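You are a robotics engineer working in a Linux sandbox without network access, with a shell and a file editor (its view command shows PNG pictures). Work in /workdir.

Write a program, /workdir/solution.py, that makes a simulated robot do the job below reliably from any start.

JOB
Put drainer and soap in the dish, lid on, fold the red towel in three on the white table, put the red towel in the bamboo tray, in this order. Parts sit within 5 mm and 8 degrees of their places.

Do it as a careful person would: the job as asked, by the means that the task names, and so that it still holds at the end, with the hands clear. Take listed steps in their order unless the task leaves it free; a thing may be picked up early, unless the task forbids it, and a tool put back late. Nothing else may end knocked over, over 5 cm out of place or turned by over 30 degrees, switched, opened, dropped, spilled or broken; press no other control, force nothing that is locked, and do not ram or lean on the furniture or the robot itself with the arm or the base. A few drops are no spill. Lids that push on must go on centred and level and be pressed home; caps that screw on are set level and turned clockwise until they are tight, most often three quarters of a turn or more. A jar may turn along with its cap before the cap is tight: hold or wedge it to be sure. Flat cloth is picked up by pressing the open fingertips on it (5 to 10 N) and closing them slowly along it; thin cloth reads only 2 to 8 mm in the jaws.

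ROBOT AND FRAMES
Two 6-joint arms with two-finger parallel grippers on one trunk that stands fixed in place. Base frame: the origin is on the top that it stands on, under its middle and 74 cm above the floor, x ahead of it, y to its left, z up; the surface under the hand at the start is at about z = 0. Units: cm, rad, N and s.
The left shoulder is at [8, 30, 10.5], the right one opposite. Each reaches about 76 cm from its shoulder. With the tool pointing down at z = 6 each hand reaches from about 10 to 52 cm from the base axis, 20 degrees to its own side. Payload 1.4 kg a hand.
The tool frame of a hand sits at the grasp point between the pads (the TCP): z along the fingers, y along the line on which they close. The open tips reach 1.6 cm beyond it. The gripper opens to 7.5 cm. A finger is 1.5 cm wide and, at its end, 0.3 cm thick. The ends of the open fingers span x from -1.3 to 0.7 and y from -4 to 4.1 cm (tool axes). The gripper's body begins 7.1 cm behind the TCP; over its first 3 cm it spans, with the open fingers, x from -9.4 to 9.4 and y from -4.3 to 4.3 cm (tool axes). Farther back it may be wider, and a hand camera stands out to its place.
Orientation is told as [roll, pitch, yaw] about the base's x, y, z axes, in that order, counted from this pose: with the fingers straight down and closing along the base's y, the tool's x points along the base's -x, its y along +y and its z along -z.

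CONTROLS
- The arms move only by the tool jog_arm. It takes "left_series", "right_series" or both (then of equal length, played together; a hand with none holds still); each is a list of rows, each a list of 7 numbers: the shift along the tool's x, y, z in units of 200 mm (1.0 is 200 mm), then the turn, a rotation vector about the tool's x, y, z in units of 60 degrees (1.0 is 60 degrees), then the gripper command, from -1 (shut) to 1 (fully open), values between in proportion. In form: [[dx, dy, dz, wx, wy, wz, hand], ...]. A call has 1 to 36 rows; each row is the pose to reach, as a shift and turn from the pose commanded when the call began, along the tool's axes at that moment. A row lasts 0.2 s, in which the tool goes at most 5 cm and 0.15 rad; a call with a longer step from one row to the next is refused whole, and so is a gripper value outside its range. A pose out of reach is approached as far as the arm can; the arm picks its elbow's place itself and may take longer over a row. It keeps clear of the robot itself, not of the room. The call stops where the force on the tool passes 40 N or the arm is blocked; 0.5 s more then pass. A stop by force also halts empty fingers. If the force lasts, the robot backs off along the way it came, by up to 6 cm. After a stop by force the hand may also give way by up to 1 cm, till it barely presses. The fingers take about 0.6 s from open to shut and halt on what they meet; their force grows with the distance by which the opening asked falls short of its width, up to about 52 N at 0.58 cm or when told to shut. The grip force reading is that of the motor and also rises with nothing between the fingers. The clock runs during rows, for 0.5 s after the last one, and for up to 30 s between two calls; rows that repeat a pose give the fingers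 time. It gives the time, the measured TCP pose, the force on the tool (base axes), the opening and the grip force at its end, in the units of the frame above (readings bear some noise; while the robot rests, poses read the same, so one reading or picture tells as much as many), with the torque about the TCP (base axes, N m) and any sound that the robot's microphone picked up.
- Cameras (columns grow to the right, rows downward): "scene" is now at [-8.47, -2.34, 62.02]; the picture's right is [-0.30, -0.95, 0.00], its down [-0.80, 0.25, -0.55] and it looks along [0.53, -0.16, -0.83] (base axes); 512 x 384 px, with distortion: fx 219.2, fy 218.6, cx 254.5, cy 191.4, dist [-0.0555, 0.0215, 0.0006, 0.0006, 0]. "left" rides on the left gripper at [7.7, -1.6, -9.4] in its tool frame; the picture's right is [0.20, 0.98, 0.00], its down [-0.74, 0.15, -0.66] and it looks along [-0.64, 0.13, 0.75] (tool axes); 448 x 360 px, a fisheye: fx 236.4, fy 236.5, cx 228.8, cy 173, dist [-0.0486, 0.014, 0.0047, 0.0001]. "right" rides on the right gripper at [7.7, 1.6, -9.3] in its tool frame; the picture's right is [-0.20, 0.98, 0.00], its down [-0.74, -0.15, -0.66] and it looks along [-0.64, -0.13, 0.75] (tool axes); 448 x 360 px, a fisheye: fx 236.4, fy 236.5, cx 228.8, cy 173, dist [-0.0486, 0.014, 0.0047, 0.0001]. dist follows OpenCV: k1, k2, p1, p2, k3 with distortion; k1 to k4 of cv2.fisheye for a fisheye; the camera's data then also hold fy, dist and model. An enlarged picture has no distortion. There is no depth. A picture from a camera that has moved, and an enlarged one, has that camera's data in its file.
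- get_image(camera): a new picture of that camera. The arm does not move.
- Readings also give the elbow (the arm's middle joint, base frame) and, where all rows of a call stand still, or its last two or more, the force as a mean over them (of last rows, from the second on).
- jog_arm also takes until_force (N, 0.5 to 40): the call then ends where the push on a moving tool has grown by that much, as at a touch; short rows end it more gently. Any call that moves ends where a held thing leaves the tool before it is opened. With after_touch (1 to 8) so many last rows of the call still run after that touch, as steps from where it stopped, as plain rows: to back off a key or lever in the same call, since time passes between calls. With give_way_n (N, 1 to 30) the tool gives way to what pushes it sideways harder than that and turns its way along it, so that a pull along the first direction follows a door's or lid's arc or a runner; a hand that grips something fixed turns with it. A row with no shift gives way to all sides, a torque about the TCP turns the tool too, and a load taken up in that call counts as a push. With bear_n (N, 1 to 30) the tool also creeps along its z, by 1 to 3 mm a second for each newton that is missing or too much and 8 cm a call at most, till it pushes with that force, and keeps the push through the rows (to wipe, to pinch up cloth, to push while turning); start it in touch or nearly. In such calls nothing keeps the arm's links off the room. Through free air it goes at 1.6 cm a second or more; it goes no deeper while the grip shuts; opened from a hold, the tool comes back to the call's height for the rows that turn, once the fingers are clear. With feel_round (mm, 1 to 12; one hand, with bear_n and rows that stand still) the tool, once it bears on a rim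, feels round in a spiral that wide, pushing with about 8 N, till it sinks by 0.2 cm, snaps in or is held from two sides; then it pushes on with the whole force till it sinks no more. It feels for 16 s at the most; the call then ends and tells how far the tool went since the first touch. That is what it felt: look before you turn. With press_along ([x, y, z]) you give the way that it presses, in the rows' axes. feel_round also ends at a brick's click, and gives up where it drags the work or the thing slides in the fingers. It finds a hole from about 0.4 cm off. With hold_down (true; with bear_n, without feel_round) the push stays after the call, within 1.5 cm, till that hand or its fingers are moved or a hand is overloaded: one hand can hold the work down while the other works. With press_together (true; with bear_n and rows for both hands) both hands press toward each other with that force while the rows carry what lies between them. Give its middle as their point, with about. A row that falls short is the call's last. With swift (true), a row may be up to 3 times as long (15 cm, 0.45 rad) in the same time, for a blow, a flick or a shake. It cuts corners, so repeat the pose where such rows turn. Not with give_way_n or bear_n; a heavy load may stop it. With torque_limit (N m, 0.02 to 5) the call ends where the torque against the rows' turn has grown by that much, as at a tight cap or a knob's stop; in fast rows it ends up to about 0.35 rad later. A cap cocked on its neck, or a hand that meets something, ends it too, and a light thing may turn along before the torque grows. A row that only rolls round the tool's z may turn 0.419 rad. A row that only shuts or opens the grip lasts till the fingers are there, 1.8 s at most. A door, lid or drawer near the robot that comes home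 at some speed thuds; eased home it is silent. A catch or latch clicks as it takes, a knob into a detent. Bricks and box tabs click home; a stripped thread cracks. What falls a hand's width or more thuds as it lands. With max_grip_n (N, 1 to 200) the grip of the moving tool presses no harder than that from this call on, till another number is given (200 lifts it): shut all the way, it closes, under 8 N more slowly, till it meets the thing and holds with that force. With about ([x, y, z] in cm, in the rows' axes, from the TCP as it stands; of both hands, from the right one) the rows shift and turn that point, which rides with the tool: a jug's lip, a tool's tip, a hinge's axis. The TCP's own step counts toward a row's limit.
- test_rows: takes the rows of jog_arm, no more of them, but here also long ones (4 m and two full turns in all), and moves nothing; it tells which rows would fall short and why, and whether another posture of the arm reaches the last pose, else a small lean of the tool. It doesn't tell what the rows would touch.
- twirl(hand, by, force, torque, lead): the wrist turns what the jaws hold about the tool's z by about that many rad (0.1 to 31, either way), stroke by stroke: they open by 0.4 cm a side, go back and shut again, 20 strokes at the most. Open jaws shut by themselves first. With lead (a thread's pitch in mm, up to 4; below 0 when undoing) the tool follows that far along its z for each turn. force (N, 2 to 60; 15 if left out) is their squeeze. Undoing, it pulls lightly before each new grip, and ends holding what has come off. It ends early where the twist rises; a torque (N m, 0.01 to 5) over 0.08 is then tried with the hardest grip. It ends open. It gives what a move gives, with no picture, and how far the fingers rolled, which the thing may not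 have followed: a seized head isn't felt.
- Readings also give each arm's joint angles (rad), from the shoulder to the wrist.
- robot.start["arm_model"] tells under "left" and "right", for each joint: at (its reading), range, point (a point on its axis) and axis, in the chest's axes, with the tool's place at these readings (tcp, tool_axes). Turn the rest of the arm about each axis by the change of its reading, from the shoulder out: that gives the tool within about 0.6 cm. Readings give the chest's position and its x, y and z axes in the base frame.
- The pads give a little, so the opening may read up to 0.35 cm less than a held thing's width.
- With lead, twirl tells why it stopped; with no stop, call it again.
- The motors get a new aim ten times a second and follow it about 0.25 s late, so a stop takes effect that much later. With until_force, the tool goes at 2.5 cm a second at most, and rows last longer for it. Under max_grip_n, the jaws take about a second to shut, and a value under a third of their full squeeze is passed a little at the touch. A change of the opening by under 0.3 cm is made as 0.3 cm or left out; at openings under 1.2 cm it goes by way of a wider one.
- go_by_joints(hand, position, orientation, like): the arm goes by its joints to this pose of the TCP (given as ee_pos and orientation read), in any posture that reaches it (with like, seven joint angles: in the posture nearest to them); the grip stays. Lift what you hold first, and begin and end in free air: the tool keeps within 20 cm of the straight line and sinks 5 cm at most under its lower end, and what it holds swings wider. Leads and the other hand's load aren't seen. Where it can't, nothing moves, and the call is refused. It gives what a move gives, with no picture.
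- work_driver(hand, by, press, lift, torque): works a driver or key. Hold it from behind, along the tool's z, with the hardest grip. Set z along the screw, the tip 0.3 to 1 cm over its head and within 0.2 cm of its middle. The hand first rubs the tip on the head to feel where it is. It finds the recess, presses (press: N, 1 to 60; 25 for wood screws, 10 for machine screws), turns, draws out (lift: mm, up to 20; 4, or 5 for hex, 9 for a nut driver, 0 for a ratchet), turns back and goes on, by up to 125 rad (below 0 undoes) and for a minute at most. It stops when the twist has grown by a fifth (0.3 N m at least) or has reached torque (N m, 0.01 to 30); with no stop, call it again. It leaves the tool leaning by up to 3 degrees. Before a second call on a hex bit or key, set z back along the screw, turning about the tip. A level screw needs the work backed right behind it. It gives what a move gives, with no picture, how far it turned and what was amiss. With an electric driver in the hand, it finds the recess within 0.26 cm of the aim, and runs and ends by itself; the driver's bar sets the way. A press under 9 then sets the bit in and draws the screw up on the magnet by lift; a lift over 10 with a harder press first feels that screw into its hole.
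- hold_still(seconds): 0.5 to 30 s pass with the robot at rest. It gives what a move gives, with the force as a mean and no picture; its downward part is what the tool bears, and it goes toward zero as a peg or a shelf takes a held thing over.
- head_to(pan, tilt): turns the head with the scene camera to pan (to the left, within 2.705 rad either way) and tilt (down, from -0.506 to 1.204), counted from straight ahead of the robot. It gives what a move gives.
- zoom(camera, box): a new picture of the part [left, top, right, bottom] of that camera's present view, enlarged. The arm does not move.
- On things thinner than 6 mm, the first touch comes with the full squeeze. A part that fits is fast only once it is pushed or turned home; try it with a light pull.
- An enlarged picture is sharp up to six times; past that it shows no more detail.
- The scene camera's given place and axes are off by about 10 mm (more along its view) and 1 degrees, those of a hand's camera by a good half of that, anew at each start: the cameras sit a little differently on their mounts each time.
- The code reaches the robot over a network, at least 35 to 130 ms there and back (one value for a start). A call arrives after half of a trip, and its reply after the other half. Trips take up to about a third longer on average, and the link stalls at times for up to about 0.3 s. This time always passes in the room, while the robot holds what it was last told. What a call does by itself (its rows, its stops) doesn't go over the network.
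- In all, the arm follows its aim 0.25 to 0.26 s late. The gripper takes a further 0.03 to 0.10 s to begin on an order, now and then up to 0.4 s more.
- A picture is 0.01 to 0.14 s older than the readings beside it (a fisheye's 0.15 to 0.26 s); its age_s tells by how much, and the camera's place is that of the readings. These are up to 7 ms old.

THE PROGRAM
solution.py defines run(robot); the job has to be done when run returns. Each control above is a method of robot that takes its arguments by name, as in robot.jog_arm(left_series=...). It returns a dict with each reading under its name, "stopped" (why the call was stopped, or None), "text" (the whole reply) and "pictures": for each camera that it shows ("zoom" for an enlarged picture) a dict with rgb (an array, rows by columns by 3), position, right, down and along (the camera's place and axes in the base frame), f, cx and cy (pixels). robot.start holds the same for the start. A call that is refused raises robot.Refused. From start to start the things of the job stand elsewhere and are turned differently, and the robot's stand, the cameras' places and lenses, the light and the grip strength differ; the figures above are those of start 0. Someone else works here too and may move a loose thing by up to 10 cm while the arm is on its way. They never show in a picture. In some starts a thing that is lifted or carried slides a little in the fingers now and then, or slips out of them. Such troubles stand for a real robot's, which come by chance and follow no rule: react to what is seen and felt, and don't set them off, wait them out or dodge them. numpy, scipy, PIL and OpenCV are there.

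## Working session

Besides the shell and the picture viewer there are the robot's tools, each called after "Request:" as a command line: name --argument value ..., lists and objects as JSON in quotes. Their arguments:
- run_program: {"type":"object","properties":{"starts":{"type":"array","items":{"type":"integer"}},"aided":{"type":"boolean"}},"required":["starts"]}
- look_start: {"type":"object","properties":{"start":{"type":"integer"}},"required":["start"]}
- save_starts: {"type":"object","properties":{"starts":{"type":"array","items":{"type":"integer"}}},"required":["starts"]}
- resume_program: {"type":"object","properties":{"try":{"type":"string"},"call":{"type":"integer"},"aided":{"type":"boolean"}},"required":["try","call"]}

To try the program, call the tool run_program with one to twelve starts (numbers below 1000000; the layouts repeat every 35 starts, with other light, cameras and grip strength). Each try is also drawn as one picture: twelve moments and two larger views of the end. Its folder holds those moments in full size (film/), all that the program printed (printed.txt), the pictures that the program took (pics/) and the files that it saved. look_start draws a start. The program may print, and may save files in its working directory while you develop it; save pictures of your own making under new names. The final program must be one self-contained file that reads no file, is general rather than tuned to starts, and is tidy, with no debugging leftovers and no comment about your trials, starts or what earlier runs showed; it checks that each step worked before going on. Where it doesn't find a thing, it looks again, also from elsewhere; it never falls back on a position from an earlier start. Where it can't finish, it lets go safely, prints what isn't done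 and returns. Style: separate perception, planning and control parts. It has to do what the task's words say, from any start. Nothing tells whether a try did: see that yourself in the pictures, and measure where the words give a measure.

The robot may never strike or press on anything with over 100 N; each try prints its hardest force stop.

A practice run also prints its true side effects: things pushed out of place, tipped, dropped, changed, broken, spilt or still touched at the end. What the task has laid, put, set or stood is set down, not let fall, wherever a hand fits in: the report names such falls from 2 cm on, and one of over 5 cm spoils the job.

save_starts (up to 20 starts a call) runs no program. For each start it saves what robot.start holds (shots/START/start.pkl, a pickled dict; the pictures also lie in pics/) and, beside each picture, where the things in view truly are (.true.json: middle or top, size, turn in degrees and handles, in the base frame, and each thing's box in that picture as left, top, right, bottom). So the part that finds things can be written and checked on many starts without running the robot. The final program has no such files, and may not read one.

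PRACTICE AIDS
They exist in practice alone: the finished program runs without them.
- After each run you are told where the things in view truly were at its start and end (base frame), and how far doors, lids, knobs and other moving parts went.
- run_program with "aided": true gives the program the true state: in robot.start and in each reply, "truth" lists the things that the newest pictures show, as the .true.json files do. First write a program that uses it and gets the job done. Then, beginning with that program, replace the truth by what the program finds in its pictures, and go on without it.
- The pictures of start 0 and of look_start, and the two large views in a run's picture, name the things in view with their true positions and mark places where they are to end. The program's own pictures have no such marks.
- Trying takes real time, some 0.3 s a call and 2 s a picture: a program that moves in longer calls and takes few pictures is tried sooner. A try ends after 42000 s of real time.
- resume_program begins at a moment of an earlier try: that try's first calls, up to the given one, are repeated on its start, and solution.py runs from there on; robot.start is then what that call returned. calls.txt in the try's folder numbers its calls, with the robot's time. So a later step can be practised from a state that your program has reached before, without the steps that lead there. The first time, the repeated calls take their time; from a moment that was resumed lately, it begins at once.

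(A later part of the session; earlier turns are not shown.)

```bash
cd /workdir/dev/src; cat 54_plan_towel.py 56_plan_tray.py
```

```text
# ======================================================================================================================
# Planning: handling the towel
# ======================================================================================================================
# The hands work abreast along the heading of a site. A stroke is a list of legs, each played without a stop, and a leg
# is a list of marks (ahead, height) for the fingertips.

@dataclass(frozen=True)
class Nip:
    """A way of pinching an edge of the cloth, `inset` from its corner, which may stand up by as much as `rise`.

    The outer finger leans down and lands `beyond` the edge; the hand moves inward by `slide`, presses and shuts. The
    jaws then read at least `thickness`.
    """
    opening: float = 4.8
    beyond: float = 1.0
    lean: float = 0.09
    inset: float = 0.0
    rise: float = 0.0
    slide: float = 0.0
    press: float = 10.0
    thickness: float = 0.15

    @property
    def depth(self):
        return self.opening / 2 - self.beyond

    @property
    def height(self):
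        return self.opening / 2 * np.sin(self.lean)


AT_CORNER = Nip(beyond=1.1, inset=2.0, rise=4.0)
AT_EDGE = Nip(inset=1.6)
AT_STACK = Nip(opening=7.0, beyond=1.0, lean=0.2, slide=1.8, press=5.0, thickness=0.7)
SPREAD_HALF, FOLD_HALF = WIDTH / 2 - AT_CORNER.inset + 1.1, WIDTH / 2 - AT_EDGE.inset - 0.2
CARRY_HALF = -11.5
LIFTED, CLOTH_HOVER = 4.0, 6.5

SPREAD = [[(-6, 38)], [(3, 47.5)], [(-2, 42.5), (-13, 36.5), (-26, 23), (-23, 5)]]
TOUCH_DOWN = [[(-2, 46.5)], [(1.5, 43), (9.5, 38.5), (15, 36)]]
FIRST_LAYER = [[(15, 29.7)]]
ZIGZAG = [[(11, 28), (-3, 14.1)], [(2.4, 13.3), (6.5, 11.6), (9.7, 8.6), (11.8, 3.1)]]
LAY_IN = [[(-7, 20)], [(-7, 13), (-2.5, 9), (2, 5.6), (3.5, 4)]]
SPREAD_ENDS = [SPREAD[1][0], *SPREAD[2][-2:]]

FLIPS, TILTS = np.array([-np.pi / 2, np.pi / 2]), np.arange(-0.7, 0.71, 0.1)
SITES = np.array(list(itertools.product(range(10, 62, 2), range(-30, 42, 2), np.radians(range(-70, 71, 10)))))
SWINGS = np.array(list(itertools.product(np.arange(-2.04, 2.1, 0.12), np.arange(-0.9, 0.91, 0.15), np.arange(-0.8, 0.81, 0.2))))
SWUNG = turn_about(2, SWINGS[:, 2]) @ turn_about(0, SWINGS[:, 1]) @ turn_about(1, SWINGS[:, 0])
FEW_SWINGS = np.all(np.abs(wrap(SWINGS, np.array([0.36, 0.3, 0.4]))) < 0.01, 1) & (np.abs(SWINGS[:, 1:]).max(1) < 0.7)
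# The cost of swinging the tool about the held edge, about the line of travel and about the vertical.
LOOSE, HANGING = np.array([0.01, 0.1, 0.1]), np.array([0.01, 0.6, 0.3])
LANDING, REACHING = np.array([3.0, 5.0, 5.0]), np.array([0.6, 5.0, 5.0])


@dataclass
class Pinch:
    """Where a hand takes the cloth, and the tool's orientation: as it is there, and as it is to be in a site's axes."""
    corner: Corner
    spot: np.ndarray
    outward: float
    rot: np.ndarray
    grip: np.ndarray
    nip: Nip
    cost: float


@dataclass
class Hold:
    """Cloth in the hands: each tool's orientation in a site's axes, and how far to the site's left the left hand is."""
    grips: dict
    half: float
    hanging: np.ndarray
    landing: np.ndarray


def rigid_things(scene, without=()):
    return Obstacles(replace(scene, cloth=np.zeros((0, 3))), without)


def pinch_costs(hand, spots, outward, nip, obstacles):
    """For places and the headings of the outer finger: the tool's possible orientations, and how awkward each is."""
    flips, tilts = np.array(list(itertools.product(FLIPS, TILTS))).T
    rots = (turn_about(2, outward) @ turn_about(1, nip.lean))[..., None, :, :] @ tool_axes(flips, tilts)
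    tcps = tcp_for(at_height(spots, nip.height)[..., None, :], rots)
    gaps = obstacles.clearance(hand, (tcps, rots), nip.opening)
    allowed = gaps > 0.8
    for step in (2.5 * UP, at_height(-nip.slide * direction(outward), 0.0)[..., None, :]):
        allowed &= joint_room(inverse(hand, tcps + step, rots)) > 0.03
    cost = 0.5 * np.abs(tilts) + 2 * tilts ** 2 + 0.5 * hinge(2.5 - gaps) + 3 * hinge(0.25 - joint_room(inverse(hand, tcps, rots)))
    for farther in (1.0, 2.2):
        cost += 0.3 * (joint_room(inverse(hand, tcps + at_height(farther * direction(bearing(hand, tcps)), 2.0), rots)) < 0.02)
    return rots, np.where(allowed, cost, np.inf)


def strain(hand, sites, marks, half, grips, stiffness):
    """For each site, how far the tool has to swing from its grip to get to these marks."""
    rots = turn_about(2, sites[:, 2])[:, None] @ SWUNG[FEW_SWINGS] @ grips[..., None, :, :]
    total = 0.0
    for ahead, height in marks:
        tips = at_height(at_site(sites, ahead, SIDE[hand] * half), height)
        room = joint_room(inverse(hand, tcp_for(tips[:, None], rots), rots))
        total += (SWINGS[FEW_SWINGS] ** 2 @ stiffness + 2 * hinge(0.25 - room) + 20 * (room < 0.08)).min(1)
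        total += sum(0.15 * hinge(19 - distance(tips, arm_base(either))) for either in HANDS)
    return total


def steer(hand, start, tips, yaws, grip, stiffness, obstacles, others):
    """Poses along a path of the fingertips that keep the arm in reach and clear, and that turn smoothly; or None."""
    layers, last, total = [], inverse(hand, *start)[None], np.zeros(1)
    last_turn = Rotation.from_matrix(start[1]).as_quat()[None]
    for tip, yaw, weights, other in zip(tips, yaws, stiffness, others):
        options, cost = turn_about(2, yaw) @ SWUNG @ grip, SWINGS ** 2 @ weights
        joints = inverse(hand, tcp_for(tip, options), options)
        keep = np.flatnonzero(joint_room(joints) > 0.08)
        keep = keep[np.argsort(cost[keep])[:500]]
        centres, radii = spheres = arm_spheres(hand, joints[keep])
        gaps = [own_gap(spheres) - 1.5, sphere_gap(spheres, other) - 2.5, (centres[:, 9:-6, 2] - radii[9:-6]).min(-1),
                obstacles.gap(centres[:, 9:-6], radii[9:-6])]
        keep = keep[np.min(gaps, 0) > 1.0]
        if not len(keep):
            return None
        turn = Rotation.from_matrix(options[keep]).as_quat()
        through = total + (2 * np.arccos(np.clip(np.abs(turn @ last_turn.T), 0, 1))) ** 2
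        through[np.abs(joints[keep, None] - last).max(-1) > 1.3] = np.inf
        total, last, last_turn = through.min(1) + cost[keep], joints[keep], turn
        layers.append((options[keep], through.argmin(1)))
    pick, chosen = total.argmin(), []
    for options, came_from in reversed(layers):
        chosen.append(options[pick])
        pick = came_from[pick]
    return [(tcp_for(tip, rot), rot) for tip, rot in zip(tips, reversed(chosen))] if np.isfinite(total.min()) else None


def plan_stroke(hold, poses, yaw, site, stroke, obstacles):
    """For each leg of a stroke, the paths of the holding hands, which start at these poses and with this heading; or None."""
    tips = np.array([tip_of(poses[hand]) for hand in hold.grips])
    last = np.array([*tips.mean(0)[:2], yaw, np.sign(hold.half) * distance(tips[0], tips[-1]) / 2, tips[:, 2].max()])
    legs = []
    for marks in stroke:
        stations = [last] + [np.array([*at_site(site, ahead, 0), site[2], hold.half, height]) for ahead, height in marks]
        change = stations[1] - last
        if change[4] > 12:
            stations.insert(1, last + change * [0.3, 0.3, 0.4, 0.4, max(0.42, 13 / change[4])])
        steps = np.linalg.norm(np.diff(stations, axis=0) * [1, 1, 14, 1, 1], axis=1)
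        legs.append(resample(stations, (steps / 4).astype(int) + 1))
        last = stations[-1]
    stations, paths = np.concatenate(legs), {}
    stiffness = [hold.hanging] * (len(stations) - 1) + [hold.landing]
    for hand, grip in hold.grips.items():
        other = other_hand(hand)
        others = [arm_spheres(other, inverse(other, *pose)) for pose in paths.get(other, [poses[other]] * len(stations))]
        if other in hold.grips and other not in paths:
            others = [arm_spheres(other, PARKED * [1, 1, 0, 0, 1, 1])] * len(stations)
        tips = at_height(at_site(stations, 0, SIDE[hand] * stations[:, 3]), stations[:, 4])
        paths[hand] = steer(hand, poses[hand], tips, stations[:, 2], grip, stiffness, obstacles, others)
        if paths[hand] is None:
            return None
    ends = np.cumsum([0] + [len(leg) for leg in legs])
    return [{hand: path[first:last] for hand, path in paths.items()} for first, last in zip(ends, ends[1:])]


def floor_room(scene, sites, near, far, only=None):
    """For each site, how much free table there is round a towel that lies from `near` to `far`, or only round one thing."""
    ahead, across = np.array(list(itertools.product(np.linspace(near, far, 4), np.linspace(-WIDTH / 2, WIDTH / 2, 6)))).T
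    points = at_site(sites[:, None], ahead, across)
    obstacles = rigid_things(scene, [shape for shape in scene.poses if only and shape is not only])
    room = obstacles.gap(at_height(points, -20.0), np.zeros(len(ahead)))
    return room if only else np.minimum(room, np.minimum(body_gap(points), table_margin(scene.table, points)).min(-1))


def reach_guess(sites, marks):
    """A quick measure of how far sites are out of both arms' easy reach."""
    reaches = np.array([distance(at_site(sites, ahead, SIDE[hand] * FOLD_HALF), arm_base(hand)) for hand in HANDS for ahead in marks])
    return 0.1 * hinge(reaches - 48).max(0) + hinge(reaches - 60).max(0) + 0.3 * hinge(19 - reaches).max(0)


def spread_sites(scene):
    """Sites for spreading the towel with its far edge there, the best first."""
    cost = reach_guess(SITES, (0, -24)) + 0.3 * SITES[:, 2] ** 2 + (distance(SITES, (48, 0)) / 30) ** 2
    sites, cost = SITES[cost < 4], cost[cost < 4]
    room = floor_room(scene, sites, -12, 3)
    cost += 0.2 * hinge(3 - room) + 0.6 * hinge(1 - room) + 0.1 * hinge(-floor_room(scene, sites, -30, -12))
    cost += 0.3 * hinge(1.5 - floor_room(scene, sites, -32, -12, DISH)) + 0.15 * hinge(1 - floor_room(scene, sites, 3, 8, DISH))
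    sites, cost = sites[np.argsort(cost)[:250]], np.sort(cost)[:250]
    for hand in HANDS:
        for ahead in (-3, 0, 3):
            spots = at_site(sites, ahead - AT_EDGE.depth, SIDE[hand] * FOLD_HALF)
            cost += np.minimum(pinch_costs(hand, spots, sites[:, 2], AT_EDGE, rigid_things(scene))[1].min(-1), 5) / 3
        cost += strain(hand, sites, SPREAD_ENDS, SPREAD_HALF, tool_axes(0.0), LOOSE)
    note('spread site', sites[cost.argmin()], cost.min())
    return sites[np.argsort(cost)]


def fold_sites(scene, grips, near):
    """Sites for folding the towel with its lowest edge there, the best first."""
    cost = reach_guess(SITES, (13, -3)) + 0.3 * SITES[:, 2] ** 2 + (distance(SITES, near) / 30) ** 2
    cost += 5 * hinge(np.abs(wrap(SITES[:, 2] - heading(SITES[:, :2] + (8, 0)))) - 1.0)
    sites, cost = SITES[cost < 4], cost[cost < 4]
    room = floor_room(scene, sites, -2, 18)
    cost += 0.25 * hinge(3 - room) + hinge(1 - room) + 0.2 * hinge(-floor_room(scene, sites, -6, -2))
    sites, cost = sites[np.argsort(cost)[:1800:3]], np.sort(cost)[:1800:3]
    stacks = np.column_stack([at_site(sites, STACK_HALF[0] - 0.5, 0), sites[:, 2] + np.pi])
    cost += np.minimum(stow_costs(scene, stacks, 1.5)[1].min(1), 12) / 2
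    sites, cost = sites[np.argsort(cost)[:250]], np.sort(cost)[:250]
    for hand, grip in grips.items():
        cost += strain(hand, sites, [TOUCH_DOWN[0][0], (17, 35), (-5, 13)], FOLD_HALF, grip, HANGING)
        cost += strain(hand, sites, [(10, 2.6), (14, 2.6)], FOLD_HALF, grip, LANDING) / 2
    note('fold site', sites[cost.argmin()], cost.min())
    return sites[np.argsort(cost)]


def hover_pose(hand, pinch, height):
    joints = reaching(hand, (tcp_for(at_height(pinch.spot, height), pinch.rot), pinch.rot), 0.5)
    if joints is None:
        raise Failed(f"the {hand} hand cannot reach the towel")
    return forward(hand, joints)


def slid_under(hand, pinch, touching):
    """The pose in which the outer finger, which touches the table, has slid inward."""
    goal = hover_pose(hand, replace(pinch, spot=pinch.spot - pinch.nip.slide * direction(pinch.outward)), 0.0)
    now, then = (fingertips(pose, pinch.nip.opening)[:, 2].min() for pose in (touching, goal))
    return raised(goal, now - then)


def withdrawal(pose, yaw, onward):
    """A hand's way out of the cloth: onward along a heading while the fingers open, the lower one keeping its height, then back."""
    position, rot = pose
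    step = onward * rot[:, 1] * np.sign(rot[:2, 1] @ direction(yaw))
    step[2] = hinge(-step[2])
    return [(position + share * step + back * unit(0.3 * UP - rot[:, 2]), rot)
            for share, back in ((0.1, 0), (0.45, 0), (0.8, 0), (1, 0), (1, 0), (1, 0), (1, 2.4), (1, 4.8), (1, 7))]


def ranked_pinches(hand, corner, side, nip, obstacles, askew=np.zeros(1), later=lambda grips: 0.0):
    """Ways to take an edge at its left (side 1) or right (-1) end, as seen from within, or in its middle (0); the best first.

    The fingers may be turned toward the corner by the angles `askew`; `later` tells the cost of going on with a grip.
    """
    outward = corner.inward + np.pi - side * np.pi / 4
    spot = at_site(np.append(corner.tip, outward), -nip.depth, -side * nip.inset)
    rots, costs = pinch_costs(hand, spot, outward + side * askew, nip, obstacles)
    grips = turn_about(2, np.pi * (side == -SIDE[hand])) @ turn_about(1, -nip.lean) @ turn_about(2, -outward) @ rots
    rots, grips, costs = rots.reshape(-1, 3, 3), grips.reshape(-1, 3, 3), (costs + 1.5 * askew[:, None] ** 2).ravel()
    costs += later(grips)
    return [Pinch(corner, spot, outward, rots[k], grips[k], nip, costs[k]) for k in np.argsort(costs)[:70] if np.isfinite(costs[k])]


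def best_pair(lefts, rights):
    """The best pinches of both hands with which the arms keep clear of each other, or None."""
    if not lefts or not rights:
        return None
    left, right = (arm_spheres(hand, [inverse(hand, *hover_pose(hand, pinch, 2.0)) for pinch in pinches], OPEN)
                   for hand, pinches in zip(HANDS, (lefts, rights)))
    gaps = sphere_gap((left[0][:, None], left[1]), right)
    costs = np.add.outer(*([pinch.cost for pinch in pinches] for pinches in (lefts, rights))) + 0.8 * hinge(4.5 - gaps)
    first, second = np.unravel_index(np.where(gaps > 2.5, costs, np.inf).argmin(), gaps.shape)
    return dict(left=lefts[first], right=rights[second]) if gaps.max() > 2.5 else None


@dataclass
class Move:
    """The towel is taken by these pinches, with the hands abreast of heading `yaw`, and laid down at a site."""
    pinches: dict
    yaw: float
    hold: Hold
    site: np.ndarray


def first_workable(scene, pinches, yaw, hold, sites, stroke):
    poses = {hand: hover_pose(hand, pinches[hand], LIFTED) if hand in pinches else forward(hand, PARKED) for hand in HANDS}
    return next((Move(pinches, yaw, hold, site) for site in sites
                 if plan_stroke(hold, poses, yaw, site, stroke, rigid_things(scene))), None)


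def grips_of(pinches):
    return {hand: pinch.grip for hand, pinch in pinches.items()}


def corner_pinches(hand, corner, side, site, obstacles):
    """Ways to take a corner from which the hand can go on to spread the towel at this site."""
    def later(grips):
        return strain(hand, site[None], SPREAD_ENDS, SPREAD_HALF, grips, LOOSE)

    return ranked_pinches(hand, corner, side, AT_CORNER, obstacles, np.radians([-15, 0, 15, 30, 45]), later)


def abreast(pinches):
    return site_between(*(pinches[hand].spot for hand in HANDS))[2]


def plan_spread(towel, scene):
    """Lifts the towel by the likeliest two corners and lays it down with its other end flat; or None."""
    sites, obstacles = spread_sites(scene)[[0, 3, 10, 30, 60]], rigid_things(scene)
    for first, second in towel.likely_edges()[:3]:
        pairs = [best_pair(*(corner_pinches(hand, *end, sites[0], obstacles) for hand, end in zip(HANDS, ends)))
                 for ends in itertools.permutations([(first, -1), (second, 1)])]
        for pinches in sorted(filter(None, pairs), key=lambda pair: sum(pinch.cost for pinch in pair.values()) + 2 * abs(abreast(pair) - sites[0, 2] - 0.2)):
            move = first_workable(scene, pinches, abreast(pinches), Hold(grips_of(pinches), SPREAD_HALF, LOOSE, LOOSE), sites, SPREAD)
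            if move:
                return move
    return None


def plan_fold(towel, scene):
    """Lifts the towel by a short edge that lies open and lays it down in three layers; or None."""
    for right, left in towel.open_edges():
        edge = site_between(left.tip, right.tip)
        corners = {hand: replace(corner, inward=edge[2] - SIDE[hand] * 0.75 * np.pi) for hand, corner in zip(HANDS, (left, right))}
        pinches = abs(edge[2]) < 1.5 and best_pair(*(ranked_pinches(hand, corners[hand], SIDE[hand], AT_EDGE, rigid_things(scene)) for hand in HANDS))
        if pinches:
            hold = Hold(grips_of(pinches), FOLD_HALF, HANGING, LANDING)
            sites = fold_sites(scene, hold.grips, at_site(edge, -22, 0))[[0, 3, 10, 30, 60]]
            return first_workable(scene, pinches, edge[2], hold, sites, TOUCH_DOWN + FIRST_LAYER + ZIGZAG)
    return None


# ======================================================================================================================
# Planning: the tray
# ======================================================================================================================
# Only two hands keep the folded towel flat, and one of them can't reach the tray where it stands. So the tray is slid to
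# a berth, which is a site that heads across it toward the robot, and is slid back with the towel in it.

STACK_HALF = np.array([9.0, 15.5])
BERTH_HALF = TRAY.half[::-1]
SQUARE = np.array([point for point in square_grid((0, 0), 1, 0.25).reshape(-1, 2)
                   if np.abs(point).max() == 1 or not np.any(point % 0.5)])
SLIDING_COST = 1.5
RIM_WIDTH, RIM_OPENING, RIM_HOLD = 1.0, 3.2, 1.45
RIM = np.array([(x, side * (TRAY.half[1] - RIM_WIDTH / 2), 0.0) for side in (-1, 1) for x in np.linspace(-14, 14, 9)] +
               [(side * (TRAY.half[0] - RIM_WIDTH / 2), y, np.pi / 2) for side in (-1, 1) for y in np.linspace(-8, 8, 5)])


def tray_room(scene, sites):
    """For each berth, the gap between the tray and the robot or other rigid things; it may jut out over the table's edge."""
    points = at_site(sites[:, None], *(SQUARE * BERTH_HALF).T)
    things = rigid_things(scene, (TRAY,)).gap(at_height(points, -20.0), np.zeros(len(SQUARE)))
    return np.minimum(things, np.minimum(body_gap(points) - 1.5, table_margin(scene.table, points) + 6).min(-1))


def stack_gap(stacks, sites):
    """For each site of the folded towel and each berth, the gap between towel and tray."""
    offsets = at_site(stacks[:, None, None], *(SQUARE * STACK_HALF).T) - sites[:, None, :2]
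    along = direction(sites[:, None, 2])
    beyond = np.abs(np.stack([(offsets * along).sum(-1), (offsets * normal(along)).sum(-1)], -1)) - BERTH_HALF
    return (np.linalg.norm(hinge(beyond), axis=-1) + np.minimum(beyond.max(-1), 0)).min(-1)


def berth_of(tray):
    return np.append(tray[0][:2], yaw_of(tray) + np.pi / 2)


def way_to(scene, sites):
    """The shift and turn that take the tray to a berth, or to each of an array of them."""
    change = sites - berth_of(scene.poses[TRAY])
    return at_height(change, wrap(change[..., 2], np.pi))


def berths(scene):
    """Berths that both hands can reach, and what it costs to slide the tray there."""
    now = berth_of(scene.poses[TRAY])
    changes = np.array(list(itertools.product(range(-54, 55, 3), range(-54, 55, 3), np.radians(range(-84, 85, 12)))))
    sites, cost = now + changes, distance(changes, (0, 0)) / 30 + np.abs(changes[:, 2]) + SLIDING_COST * changes.any(1)
    to_robot = heading(sites) + np.pi
    sites[:, 2] = to_robot + wrap(sites[:, 2] - to_robot, np.pi)
    reach = np.max([distance(at_site(sites, LAY_IN[0][0][0], SIDE[hand] * CARRY_HALF), arm_base(hand)) for hand in HANDS], 0)
    near = (reach < np.where(cost > 0, 71, 74)) & (reach > 50 * (cost > 0))
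    sites, cost, reach = sites[near], cost[near], reach[near]
    room = np.where(cost > 0, tray_room(scene, sites), 5.0)
    cost += 0.08 * hinge(reach - 62) + 0.3 * hinge(3.5 - room) + 0.2 * hinge(-tray_room(scene, sites - way_to(scene, sites) / 2))
    sites, cost = sites[room > 1.5], cost[room > 1.5]
    ranks = np.unique((np.linspace(0, 1, 500, endpoint=False) ** 1.5 * len(cost)).astype(int))[:len(cost)]
    return sites[np.argsort(cost)[ranks]], np.sort(cost)[ranks]


def stow_costs(scene, stacks, spare):
    """The berths, and for each site of the folded towel and each of them how awkward it is to stow it that way."""
    sites, cost = berths(scene)
    gap = stack_gap(stacks, sites) - spare - 1.2 * (cost >= SLIDING_COST)
    cost = cost + 0.2 * hinge(2.5 - gap) + 1.5 * hinge(1 - gap) + 0.3 * hinge(-stack_gap(stacks, sites - way_to(scene, sites) / 2))
    for hand in HANDS:
        spots = at_site(stacks, STACK_HALF[0] - AT_STACK.depth, SIDE[hand] * CARRY_HALF)
        take = pinch_costs(hand, spots, stacks[:, 2], AT_STACK, rigid_things(scene, (TRAY,)))[1]
        lay = np.stack([laying_strain(hand, sites, grip) for grip in tool_axes(FLIPS)], -1)
        cost += (take.reshape(len(stacks), 1, len(FLIPS), -1).min(-1) + lay).min(-1)
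    return sites, cost


def laying_strain(hand, sites, grips):
    return (strain(hand, sites, [LAY_IN[0][0], LAY_IN[1][0]], CARRY_HALF, grips, HANGING) +
            strain(hand, sites, LAY_IN[1][-1:], CARRY_HALF, grips, REACHING))


def tray_path(scene, berth, stack=None):
    """Berths along a free way from where the tray is to this one, or None."""
    now, change, shares = berth_of(scene.poses[TRAY]), way_to(scene, berth), np.linspace(0, 1, 13)[:, None]
    for bulge, lag in itertools.product((0, 4, -4, 8, -8, 12, -12), (0, 0.3, -0.3)):
        path = now + shares * change + np.sin(np.pi * shares) * np.append(bulge * direction(heading(change) + np.pi / 2), lag)
        room = np.minimum(tray_room(scene, path), np.inf if stack is None else stack_gap(stack[None], path)[0] + 0.5)
        if room.min() >= min(room[0], room[-1], 2.0) - 0.3:
            return path
    return None


def plan_slide(scene, path):
    """The hand, its grip on the rim and the tray's poses as far along the path as that grip takes it; or None."""
    spots, yaws, tilts = (np.array(column) for column in zip(*itertools.product(RIM, (0, np.pi), TILTS)))
    rots = tool_axes(spots[:, 2] + yaws, tilts)
    tcps, obstacles = tcp_for(at_height(spots, RIM_HOLD), rots), rigid_things(scene, (TRAY,))
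    poses = [standing(site, yaw_of(scene.poses[TRAY]) + site[2] - path[0, 2]) for site in path]
    cloth = distance(placed(at_height(spots, 0.0), poses[0])[:, None], scene.cloth).min(1, initial=10.0)
    options = []
    for hand in HANDS:
        cost = 2 * tilts ** 2 + 0.05 * distance(spots, (0, 0)) + 0.3 * hinge(4 - cloth)
        cost[obstacles.clearance(hand, (placed(tcps, raised(poses[0], HOVER)), poses[0][1] @ rots), OPEN, 0.02) < 1] = np.inf
        worst = np.zeros(len(cost))
        for count, pose in enumerate(poses, 1):
            tools = placed(tcps, pose), pose[1] @ rots
            farther = tools[0] + at_height(1.5 * direction(bearing(hand, tools[0])), 1.0), tools[1]
            tight = 4 * hinge(0.3 - joint_room(inverse(hand, *tools))) + 1.5 * (joint_room(inverse(hand, *farther)) < 0.02)
            worst = np.maximum(worst, np.where(obstacles.clearance(hand, tools, RIM_OPENING) > 1.5, tight, np.inf))
            best = (cost + worst).argmin()
            if count > 4 and np.isfinite((cost + worst)[best]):
                rest = len(poses) - count
                options.append(((cost + worst)[best] + 2 * (rest > 0) + 0.3 * rest, hand, (tcps[best], rots[best]), poses[:count]))
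    return min(options, key=lambda option: option[0])[1:] if options else None


def plan_stow(stack, scene):
    """Lifts the folded towel by the long edge that its site heads to and lays it in the tray.

    The stack's fourth number is its width. Gives the move and, if the tray has to come to its site first, the slide.
    """
    sites, costs = stow_costs(scene, stack[None, :3], 0.0)
    for index in np.argsort(costs[0])[:12]:
        site, slide = sites[index], None
        if costs[0, index] > 12:
            break
        if np.abs(way_to(scene, site)).max() > 1e-6:
            path = tray_path(scene, site, stack[:3])
            slide = path is not None and plan_slide(scene, path)
            if not slide:
                continue
        then = replace(scene, poses={**scene.poses, TRAY: standing(site, site[2] + np.pi / 2)})
        pinches = best_pair(*(ranked_pinches(hand, Corner(at_site(stack, stack[3] / 2, SIDE[hand] * CARRY_HALF), stack[2] + np.pi),
                                             0, AT_STACK, rigid_things(scene, (TRAY,)),
                                             later=partial(laying_strain, hand, site[None])) for hand in HANDS))
        move = pinches and first_workable(then, pinches, stack[2], Hold(grips_of(pinches), CARRY_HALF, HANGING, REACHING), [site], LAY_IN)
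        if move:
            note('stow', costs[0, index], site, [np.arccos(-p.rot[2, 2]) for p in pinches.values()])
            return move, slide
    raise Failed("the hands cannot bring towel and tray together")
```

```bash
cd /workdir/dev/src; cat 60_job.py
```

```text
# ======================================================================================================================
# The job: getting about and looking round
# ======================================================================================================================

class Workplace:
    """The robot at its table: moves the hands through free air and keeps the scene up to date."""

    HEAD_TILT = 1.0

    def __init__(self, robot):
        self.arms = Arms(robot)
        self.eyes = Eyes(self.arms)
        self.scene = None
        self.pan = None

    def begin(self):
        """Draws both arms back, sets the scene camera right and finds the table."""
        self.play({hand: np.linspace(self.arms.joints(hand), PARKED, 30) for hand in HANDS}, OPEN)
        self.turn_head(0.0)
        if not self.eyes.calibrate_scene():
            self.eyes.calibrate_scene()
        self.scene = Scene(find_table(self.eyes.look("scene")))
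        note('table', self.scene.table[0], np.degrees(yaw_of(self.scene.table)), self.eyes.correction['scene'])

    def turn_head(self, pan):
        if pan != self.pan:
            self.arms.call("head_to", pan=pan, tilt=self.HEAD_TILT)
            self.pan = pan

    def play(self, paths, opening):
        """Moves the arms together along paths of joint angles."""
        count = int(max(rows_needed(hand, path)[-1] for hand, path in paths.items())) + 1
        poses = {hand: [(*forward(hand, joints), opening) for joints in spread_over(hand, path, count)]
                 for hand, path in paths.items()}
        if not self.arms.follow(poses):
            raise Failed("an arm was stopped on its way")

    def travel(self, hand, joints, opening, scene=None):
        """Takes an empty hand to these joint angles, round all that is known to be in the way."""
        if joints is None or joint_room(joints) < 0:
            raise Failed(f"the {hand} hand cannot reach its aim")
        start, other = inverse(hand, *self.arms.aim[hand]), other_hand(hand)
        start = self.arms.joints(hand) if joint_room(start) < -0.05 else start
        if np.abs(joints - start).max() > 0.03:
            path = joint_path(hand, start, joints, opening, Obstacles(scene or self.scene),
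                              arm_spheres(other, self.arms.joints(other), OPEN))
            if path is None:
                raise Failed(f"the {hand} arm finds no free way")
            self.play({hand: path}, opening)

    def park(self, swing=0.0):
        """Draws the arms back, swung outward by this angle, the one that is farther from there first."""
        goal = PARKED - [swing, 0, 0, 0, 0, 0]
        for hand in sorted(HANDS, key=lambda hand: -np.abs(self.arms.joints(hand) - goal).sum()):
            self.travel(hand, goal, OPEN)

    def viewpoints(self):
        """Brings one camera after another into place: the head's past the arms, then those of the hands."""
        for swing, pan in ((0.0, 0.0), (0.9, 0.0), (-0.5, 0.0), (0.9, -0.6), (0.9, 0.6)):
            self.park(swing)
            self.turn_head(pan)
            yield "scene"
        for hand, swing in itertools.product(HANDS[::-1], (0.8, 0.0, -0.8)):
            self.park()
            self.travel(hand, LOOKOUT - [swing, 0, 0, 0, 0, 0], OPEN)
            yield hand

    def survey(self, needed, optional=()):
        """Finds the towel and these things, the needed ones from as many viewpoints as it takes."""
        missing = [shape for shape in THINGS if shape in (*needed, *optional)]
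        for count, camera in enumerate(self.viewpoints()):
            whole = self.eyes.look(camera)
            for shape in list(missing):
                pose = find_thing(self.eyes, camera, whole, shape, self.scene)
                if pose is not None:
                    self.scene.poses[shape] = pose
                    missing.remove(shape)
            if count == 0:
                self.scene.cloth = cloth_points(whole, self.scene.table)
                self.scene.clutter = find_clutter(whole, self.scene)
            if not set(missing) & set(needed):
                return
        raise Failed(f"the {missing[0].name} is nowhere to be seen")


# ======================================================================================================================
# The job: the soap dish
# ======================================================================================================================

class Assembly:
    """Puts the drainer, the soap and the lid in their places."""

    ORDER = (DRAINER, SOAP, LID)
    GRIP_FORCE = 25

    def __init__(self, workplace):
        self.place, self.arms, self.eyes = workplace, workplace.arms, workplace.eyes
        self.held, self.misses = None, 0

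    def run(self):
        """Moves one part after another until both a hand's camera and the head's show them all in their places."""
        scene, seated = self.place.scene, 0
        for _ in range(24):
            shape = next((later for later in self.ORDER[:seated:-1] if scene.on_dish(later)), self.ORDER[seated])
            try:
                error = self.move(shape, shape is self.ORDER[seated] and not scene.on_dish(LID))
            except Failed as reason:
                note('failed', reason)
                error = self.let_go()
            self.look()
            note('seat error', shape.name, scene.seat_error(shape), error, truth_error(shape))
            if error is not None and self.close_enough((error + scene.seat_error(shape)) / 2, 0.42):
                seated += 1
            while not all(self.close_enough(scene.seat_error(part), 0.9) for part in self.ORDER[:seated]) and not scene.on_dish(LID):
                seated -= 1
            if seated == len(self.ORDER):
                return
        raise Failed(f"the {self.ORDER[seated].name} is not in its place")

    def look(self):
        """Finds the dish and those parts that no other one covers."""
        self.place.survey((LID,), (DISH,))
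        if not self.place.scene.on_dish(LID):
            self.place.survey((SOAP, DISH), (DRAINER,))
            if not self.place.scene.on_dish(SOAP):
                self.place.survey((DRAINER,))

    @staticmethod
    def close_enough(error, limit):
        return np.linalg.norm(error[:2]) < limit and abs(error[2]) < limit / 4

    def move(self, shape, into_dish):
        """Takes a part to the dish or to a spare place. If it now sits in the dish, tells how far off it is."""
        scene = self.place.scene
        free = shape is LID or (self.misses < 3 and (scene.in_dish(shape) or not scene.on_dish(shape)))
        transfer = free and plan_transfer(shape, scene, into_dish)
        if not transfer:
            return self.make_room(shape)
        note('plan', shape.name, transfer.hand, np.arccos(-transfer.grip[1][2, 2]), transfer.width, transfer.into_dish)
        dish = self.preview(transfer) if shape is LID and transfer.into_dish else None
        self.take(shape, transfer)
        return self.seat(shape, dish) if transfer.into_dish else self.set_aside(shape, transfer.goal)

    def make_room(self, shape):
        """For a part that can't be moved as things stand: takes the lid out of the way, or draws the part into the clear."""
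        scene, self.misses = self.place.scene, 0
        if shape is LID:
            raise Failed("no hand can move the lid")
        if distance(scene.poses[LID][0], scene.poses[DISH][0]) < 12.5 and (scene.in_dish(shape) or room_round(shape, scene) > 2.5):
            self.move(LID, False)
        else:
            self.nudge(shape, *plan_nudge(shape, scene))

    def nudge(self, shape, hand, rot, shift):
        """Presses the shut fingers on the part and draws it along."""
        scene = self.place.scene
        note('nudge', shape.name, hand, np.arccos(-rot[2, 2]), shift)
        touching = tcp_for(raised(scene.poses[shape], shape.height)[0], rot), rot
        self.place.travel(hand, inverse(hand, *raised(touching, HOVER)), OPEN)
        seen = fit_by_hand(self.eyes.look(hand), shape, scene.poses, 2.0, ASKEW, sure=0.3)
        touching = tcp_for(placed(shape.height * UP, seen), rot), rot
        self.arms.set_jaws([hand], 0.0)
        self.arms.settle({hand: raised(touching, 0.8)}, shift=1.0)
        path = [within_reach(hand, (touching[0] + share * (shift - 0.5 * UP), rot)) for share in np.linspace(0, 1.3, 6)]
        self.arms.follow({hand: [pressing(hand, pose, 7.0) for pose in path[:1] + path]}, shift=0.8)
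        note('nudged', self.arms.pose(hand)[0] - touching[0], self.arms.reading[hand + '_wrist_force'])
        self.arms.settle({hand: within_reach(hand, raised(self.arms.pose(hand), HOVER))}, shift=1.5)

    def preview(self, transfer):
        """The dish as the hand sees it from where it will hold the lid, which then hides most of it."""
        hand, scene = transfer.hand, transfer.scene
        high, low = (compose((at_height(transfer.goal[0], height), transfer.goal[1]), transfer.grip)
                     for height in (HANDLING[LID].over_dish, ABOVE_RIM))
        self.place.travel(hand, inverse(hand, *high), OPEN, scene)
        self.arms.settle({hand: low})
        return fit_by_hand(self.eyes.look(hand), DISH, scene.poses, 2.0)

    def take(self, shape, transfer):
        """Grips the part where the hand's camera shows it, and lifts it."""
        hand, poses, start = transfer.hand, dict(transfer.scene.poses), transfer.scene.poses[shape]
        self.misses += 1
        if transfer.scene.in_dish(shape):
            transfer.grip = raised(transfer.grip, max(ABOVE_RIM - lowest_tip(compose(start, transfer.grip)), 0))
        self.place.travel(hand, reaching(hand, raised(compose(start, transfer.grip), HOVER), 0.3), OPEN, transfer.scene)
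        self.straddle(transfer, poses)
        self.arms.set_jaws([hand], 0.0, max_grip_n=self.GRIP_FORCE)
        self.held = transfer
        if not self.holding():
            self.release()
            raise Failed(f"the fingers did not close on the {shape.name}")
        near_dish, self.misses = distance(start[0], poses[DISH][0]) < 12, 0
        height = HANDLING[shape].over_dish if near_dish else HANDLING[shape].carry_height
        self.arms.settle({hand: raised(self.arms.pose(hand), height - start[0][2])})
        transfer.grip = compose(inverted(self.in_hand(shape, self.eyes.look(hand), poses[DISH])), self.arms.pose(hand))

    def straddle(self, transfer, poses):
        """Centres the open fingers over the part by the hand's camera, and lowers them to either side of it."""
        shape, hand, trim = transfer.shape, transfer.hand, np.zeros(3)
        spread = ASKEW if transfer.scene.on_dish(shape) else IN_AIR
        for count in range(6):
            poses[shape] = fit_by_hand(self.eyes.look(hand), shape, poses, 0.0 if count else 2.0, spread)
            goal = compose(poses[shape], transfer.grip)
            sideways = at_height(goal[0] - self.arms.pose(hand)[0], 0.0) @ goal[1][:, 1]
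            if count and abs(sideways) < 0.22 * (transfer.opening - transfer.width):
                break
            trim = self.arms.approach(hand, (*raised(goal, 1.8), transfer.opening), trim, shift=2.0)
        for _ in range(3):
            trim = self.arms.approach(hand, goal, trim, shift=2.0)
            miss = np.linalg.norm(self.arms.pose(hand)[0] - goal[0])
            note('at grip', self.arms.pose(hand)[0] - goal[0], count)
            if miss < 0.45:
                break
        if miss > 0.9:
            self.arms.settle({hand: within_reach(hand, raised(self.arms.pose(hand), HOVER))})
            raise Failed(f"the fingers do not get round the {shape.name}")

    def holding(self):
        note('width', self.arms.width(self.held.hand), self.arms.reading[self.held.hand + '_gripper_force'])
        return abs(self.arms.width(self.held.hand) - self.held.width) < 0.7

    def held_pose(self):
        return compose(self.arms.pose(self.held.hand), inverted(self.held.grip))

    def in_hand(self, shape, view, dish):
        """Where the picture shows the part that is in the fingers."""
        if not self.holding():
            raise Failed(f"the {shape.name} has slipped")
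        return fit_by_hand(view, shape, {**self.held.scene.poses, shape: self.held_pose(), DISH: dish}, 0.0, IN_HAND)

    def carry(self, shape, goal):
        held = self.held
        path = carry_path(shape, held.hand, held.grip, self.held_pose(), goal, held.scene, most_lean=0.12)
        if path is None:
            raise Failed(f"there is no way to carry the {shape.name}")
        if not self.arms.follow({held.hand: path}, shift=3.0):
            raise Failed(f"carrying the {shape.name} was cut short")

    def seat(self, shape, previewed):
        """Carries the part over the dish, lines it up by the hand's camera, sets it down and looks how it sits."""
        transfer, handling = self.held, HANDLING[shape]
        hand, dish = transfer.hand, previewed or transfer.scene.poses[DISH]
        self.carry(shape, (at_height(transfer.goal[0], handling.over_dish), transfer.goal[1]))
        stage, trim = 0, np.zeros(3)
        for count in range(16):
            view = self.eyes.look(hand)
            part = self.in_hand(shape, view, dish)
            dish = fit_by_hand(view, DISH, {DISH: previewed or dish, shape: part}, 0.0 if count or previewed else 1.6,
                               REVISITED if previewed else NEXT_SIGHT if count else FIRST_SIGHT)
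            tool, off = self.arms.pose(hand), distance(compose(inverted(dish), part)[0], (0, 0))
            note('relative', compose(inverted(dish), part)[0], np.degrees(wrap(yaw_of(part) - yaw_of(dish), np.pi)), 'true', truth_error(shape))
            stage = stage + 1 if off < (0.5, 0.2, 0.2)[stage] + 0.015 * count else 0
            if stage == 3:
                break
            bottom = max(SEAT[shape] - 0.05, ABOVE_RIM - lowest_tip(compose(inverted(part), tool)))
            goal = lined_up(tool, part, dish, (handling.last_check + 1.0, handling.last_check, bottom)[stage])
            trim = self.arms.approach(hand, goal, trim * [1, 1, stage < 2], shift=0.8)
        else:
            raise Failed(f"the {shape.name} cannot be lined up")
        if shape is LID:
            self.rock(hand, goal)
        self.release()
        self.place.scene.poses[shape] = transfer.goal
        return seating_error(self.eyes.look(hand), shape, dish)

    def rock(self, hand, pose):
        """Presses lightly and goes round in a small circle, so that the lid finds its way over the rim."""
        middle, rot = pressing(hand, forward(hand, reaching(hand, pose, 0.16)), 2.5)
        ring = 0.42 * at_height(direction(np.arange(0, 7.1, 0.785)), 0)
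        self.arms.follow({hand: self.arms.leading(hand, [within_reach(hand, (middle + step, rot)) for step in (0, *ring, 0)])})

    def set_aside(self, shape, goal):
        self.carry(shape, (at_height(goal[0], HANDLING[shape].carry_height), goal[1]))
        self.arms.settle({self.held.hand: compose(raised(goal, -0.3), self.held.grip)}, shift=1.0)
        self.release()
        self.place.scene.poses[shape] = goal

    def release(self):
        """Opens the fingers and lifts them; where something keeps them from opening, tries again a little higher."""
        hand, self.held = self.held.hand, None
        opening = min(self.arms.width(hand) + 1.9, OPEN)
        for _ in range(4):
            self.arms.set_jaws([hand], opening)
            if self.arms.width(hand) > opening - 0.7:
                break
            note('blocked', self.arms.width(hand))
            self.arms.set_jaws([hand], 0.0)
            self.arms.settle({hand: raised(self.arms.pose(hand), 0.35)})
        self.arms.settle({hand: raised(self.arms.pose(hand), HOVER)}, shift=1.5, max_grip_n=200)

    def let_go(self):
        """After a mishap: sets down what is still in the fingers, on a free place nearby."""
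        if self.held and self.arms.width(self.held.hand) > 1.0:
            shape, now = self.held.shape, self.held_pose()
            scene = replace(self.held.scene, poses={**self.held.scene.poses, shape: now})
            for xy in spare_places(shape, scene, now[0])[:20]:
                try:
                    return self.set_aside(shape, standing(xy, yaw_of(now)))
                except Failed:
                    continue
        if self.held:
            self.release()
```

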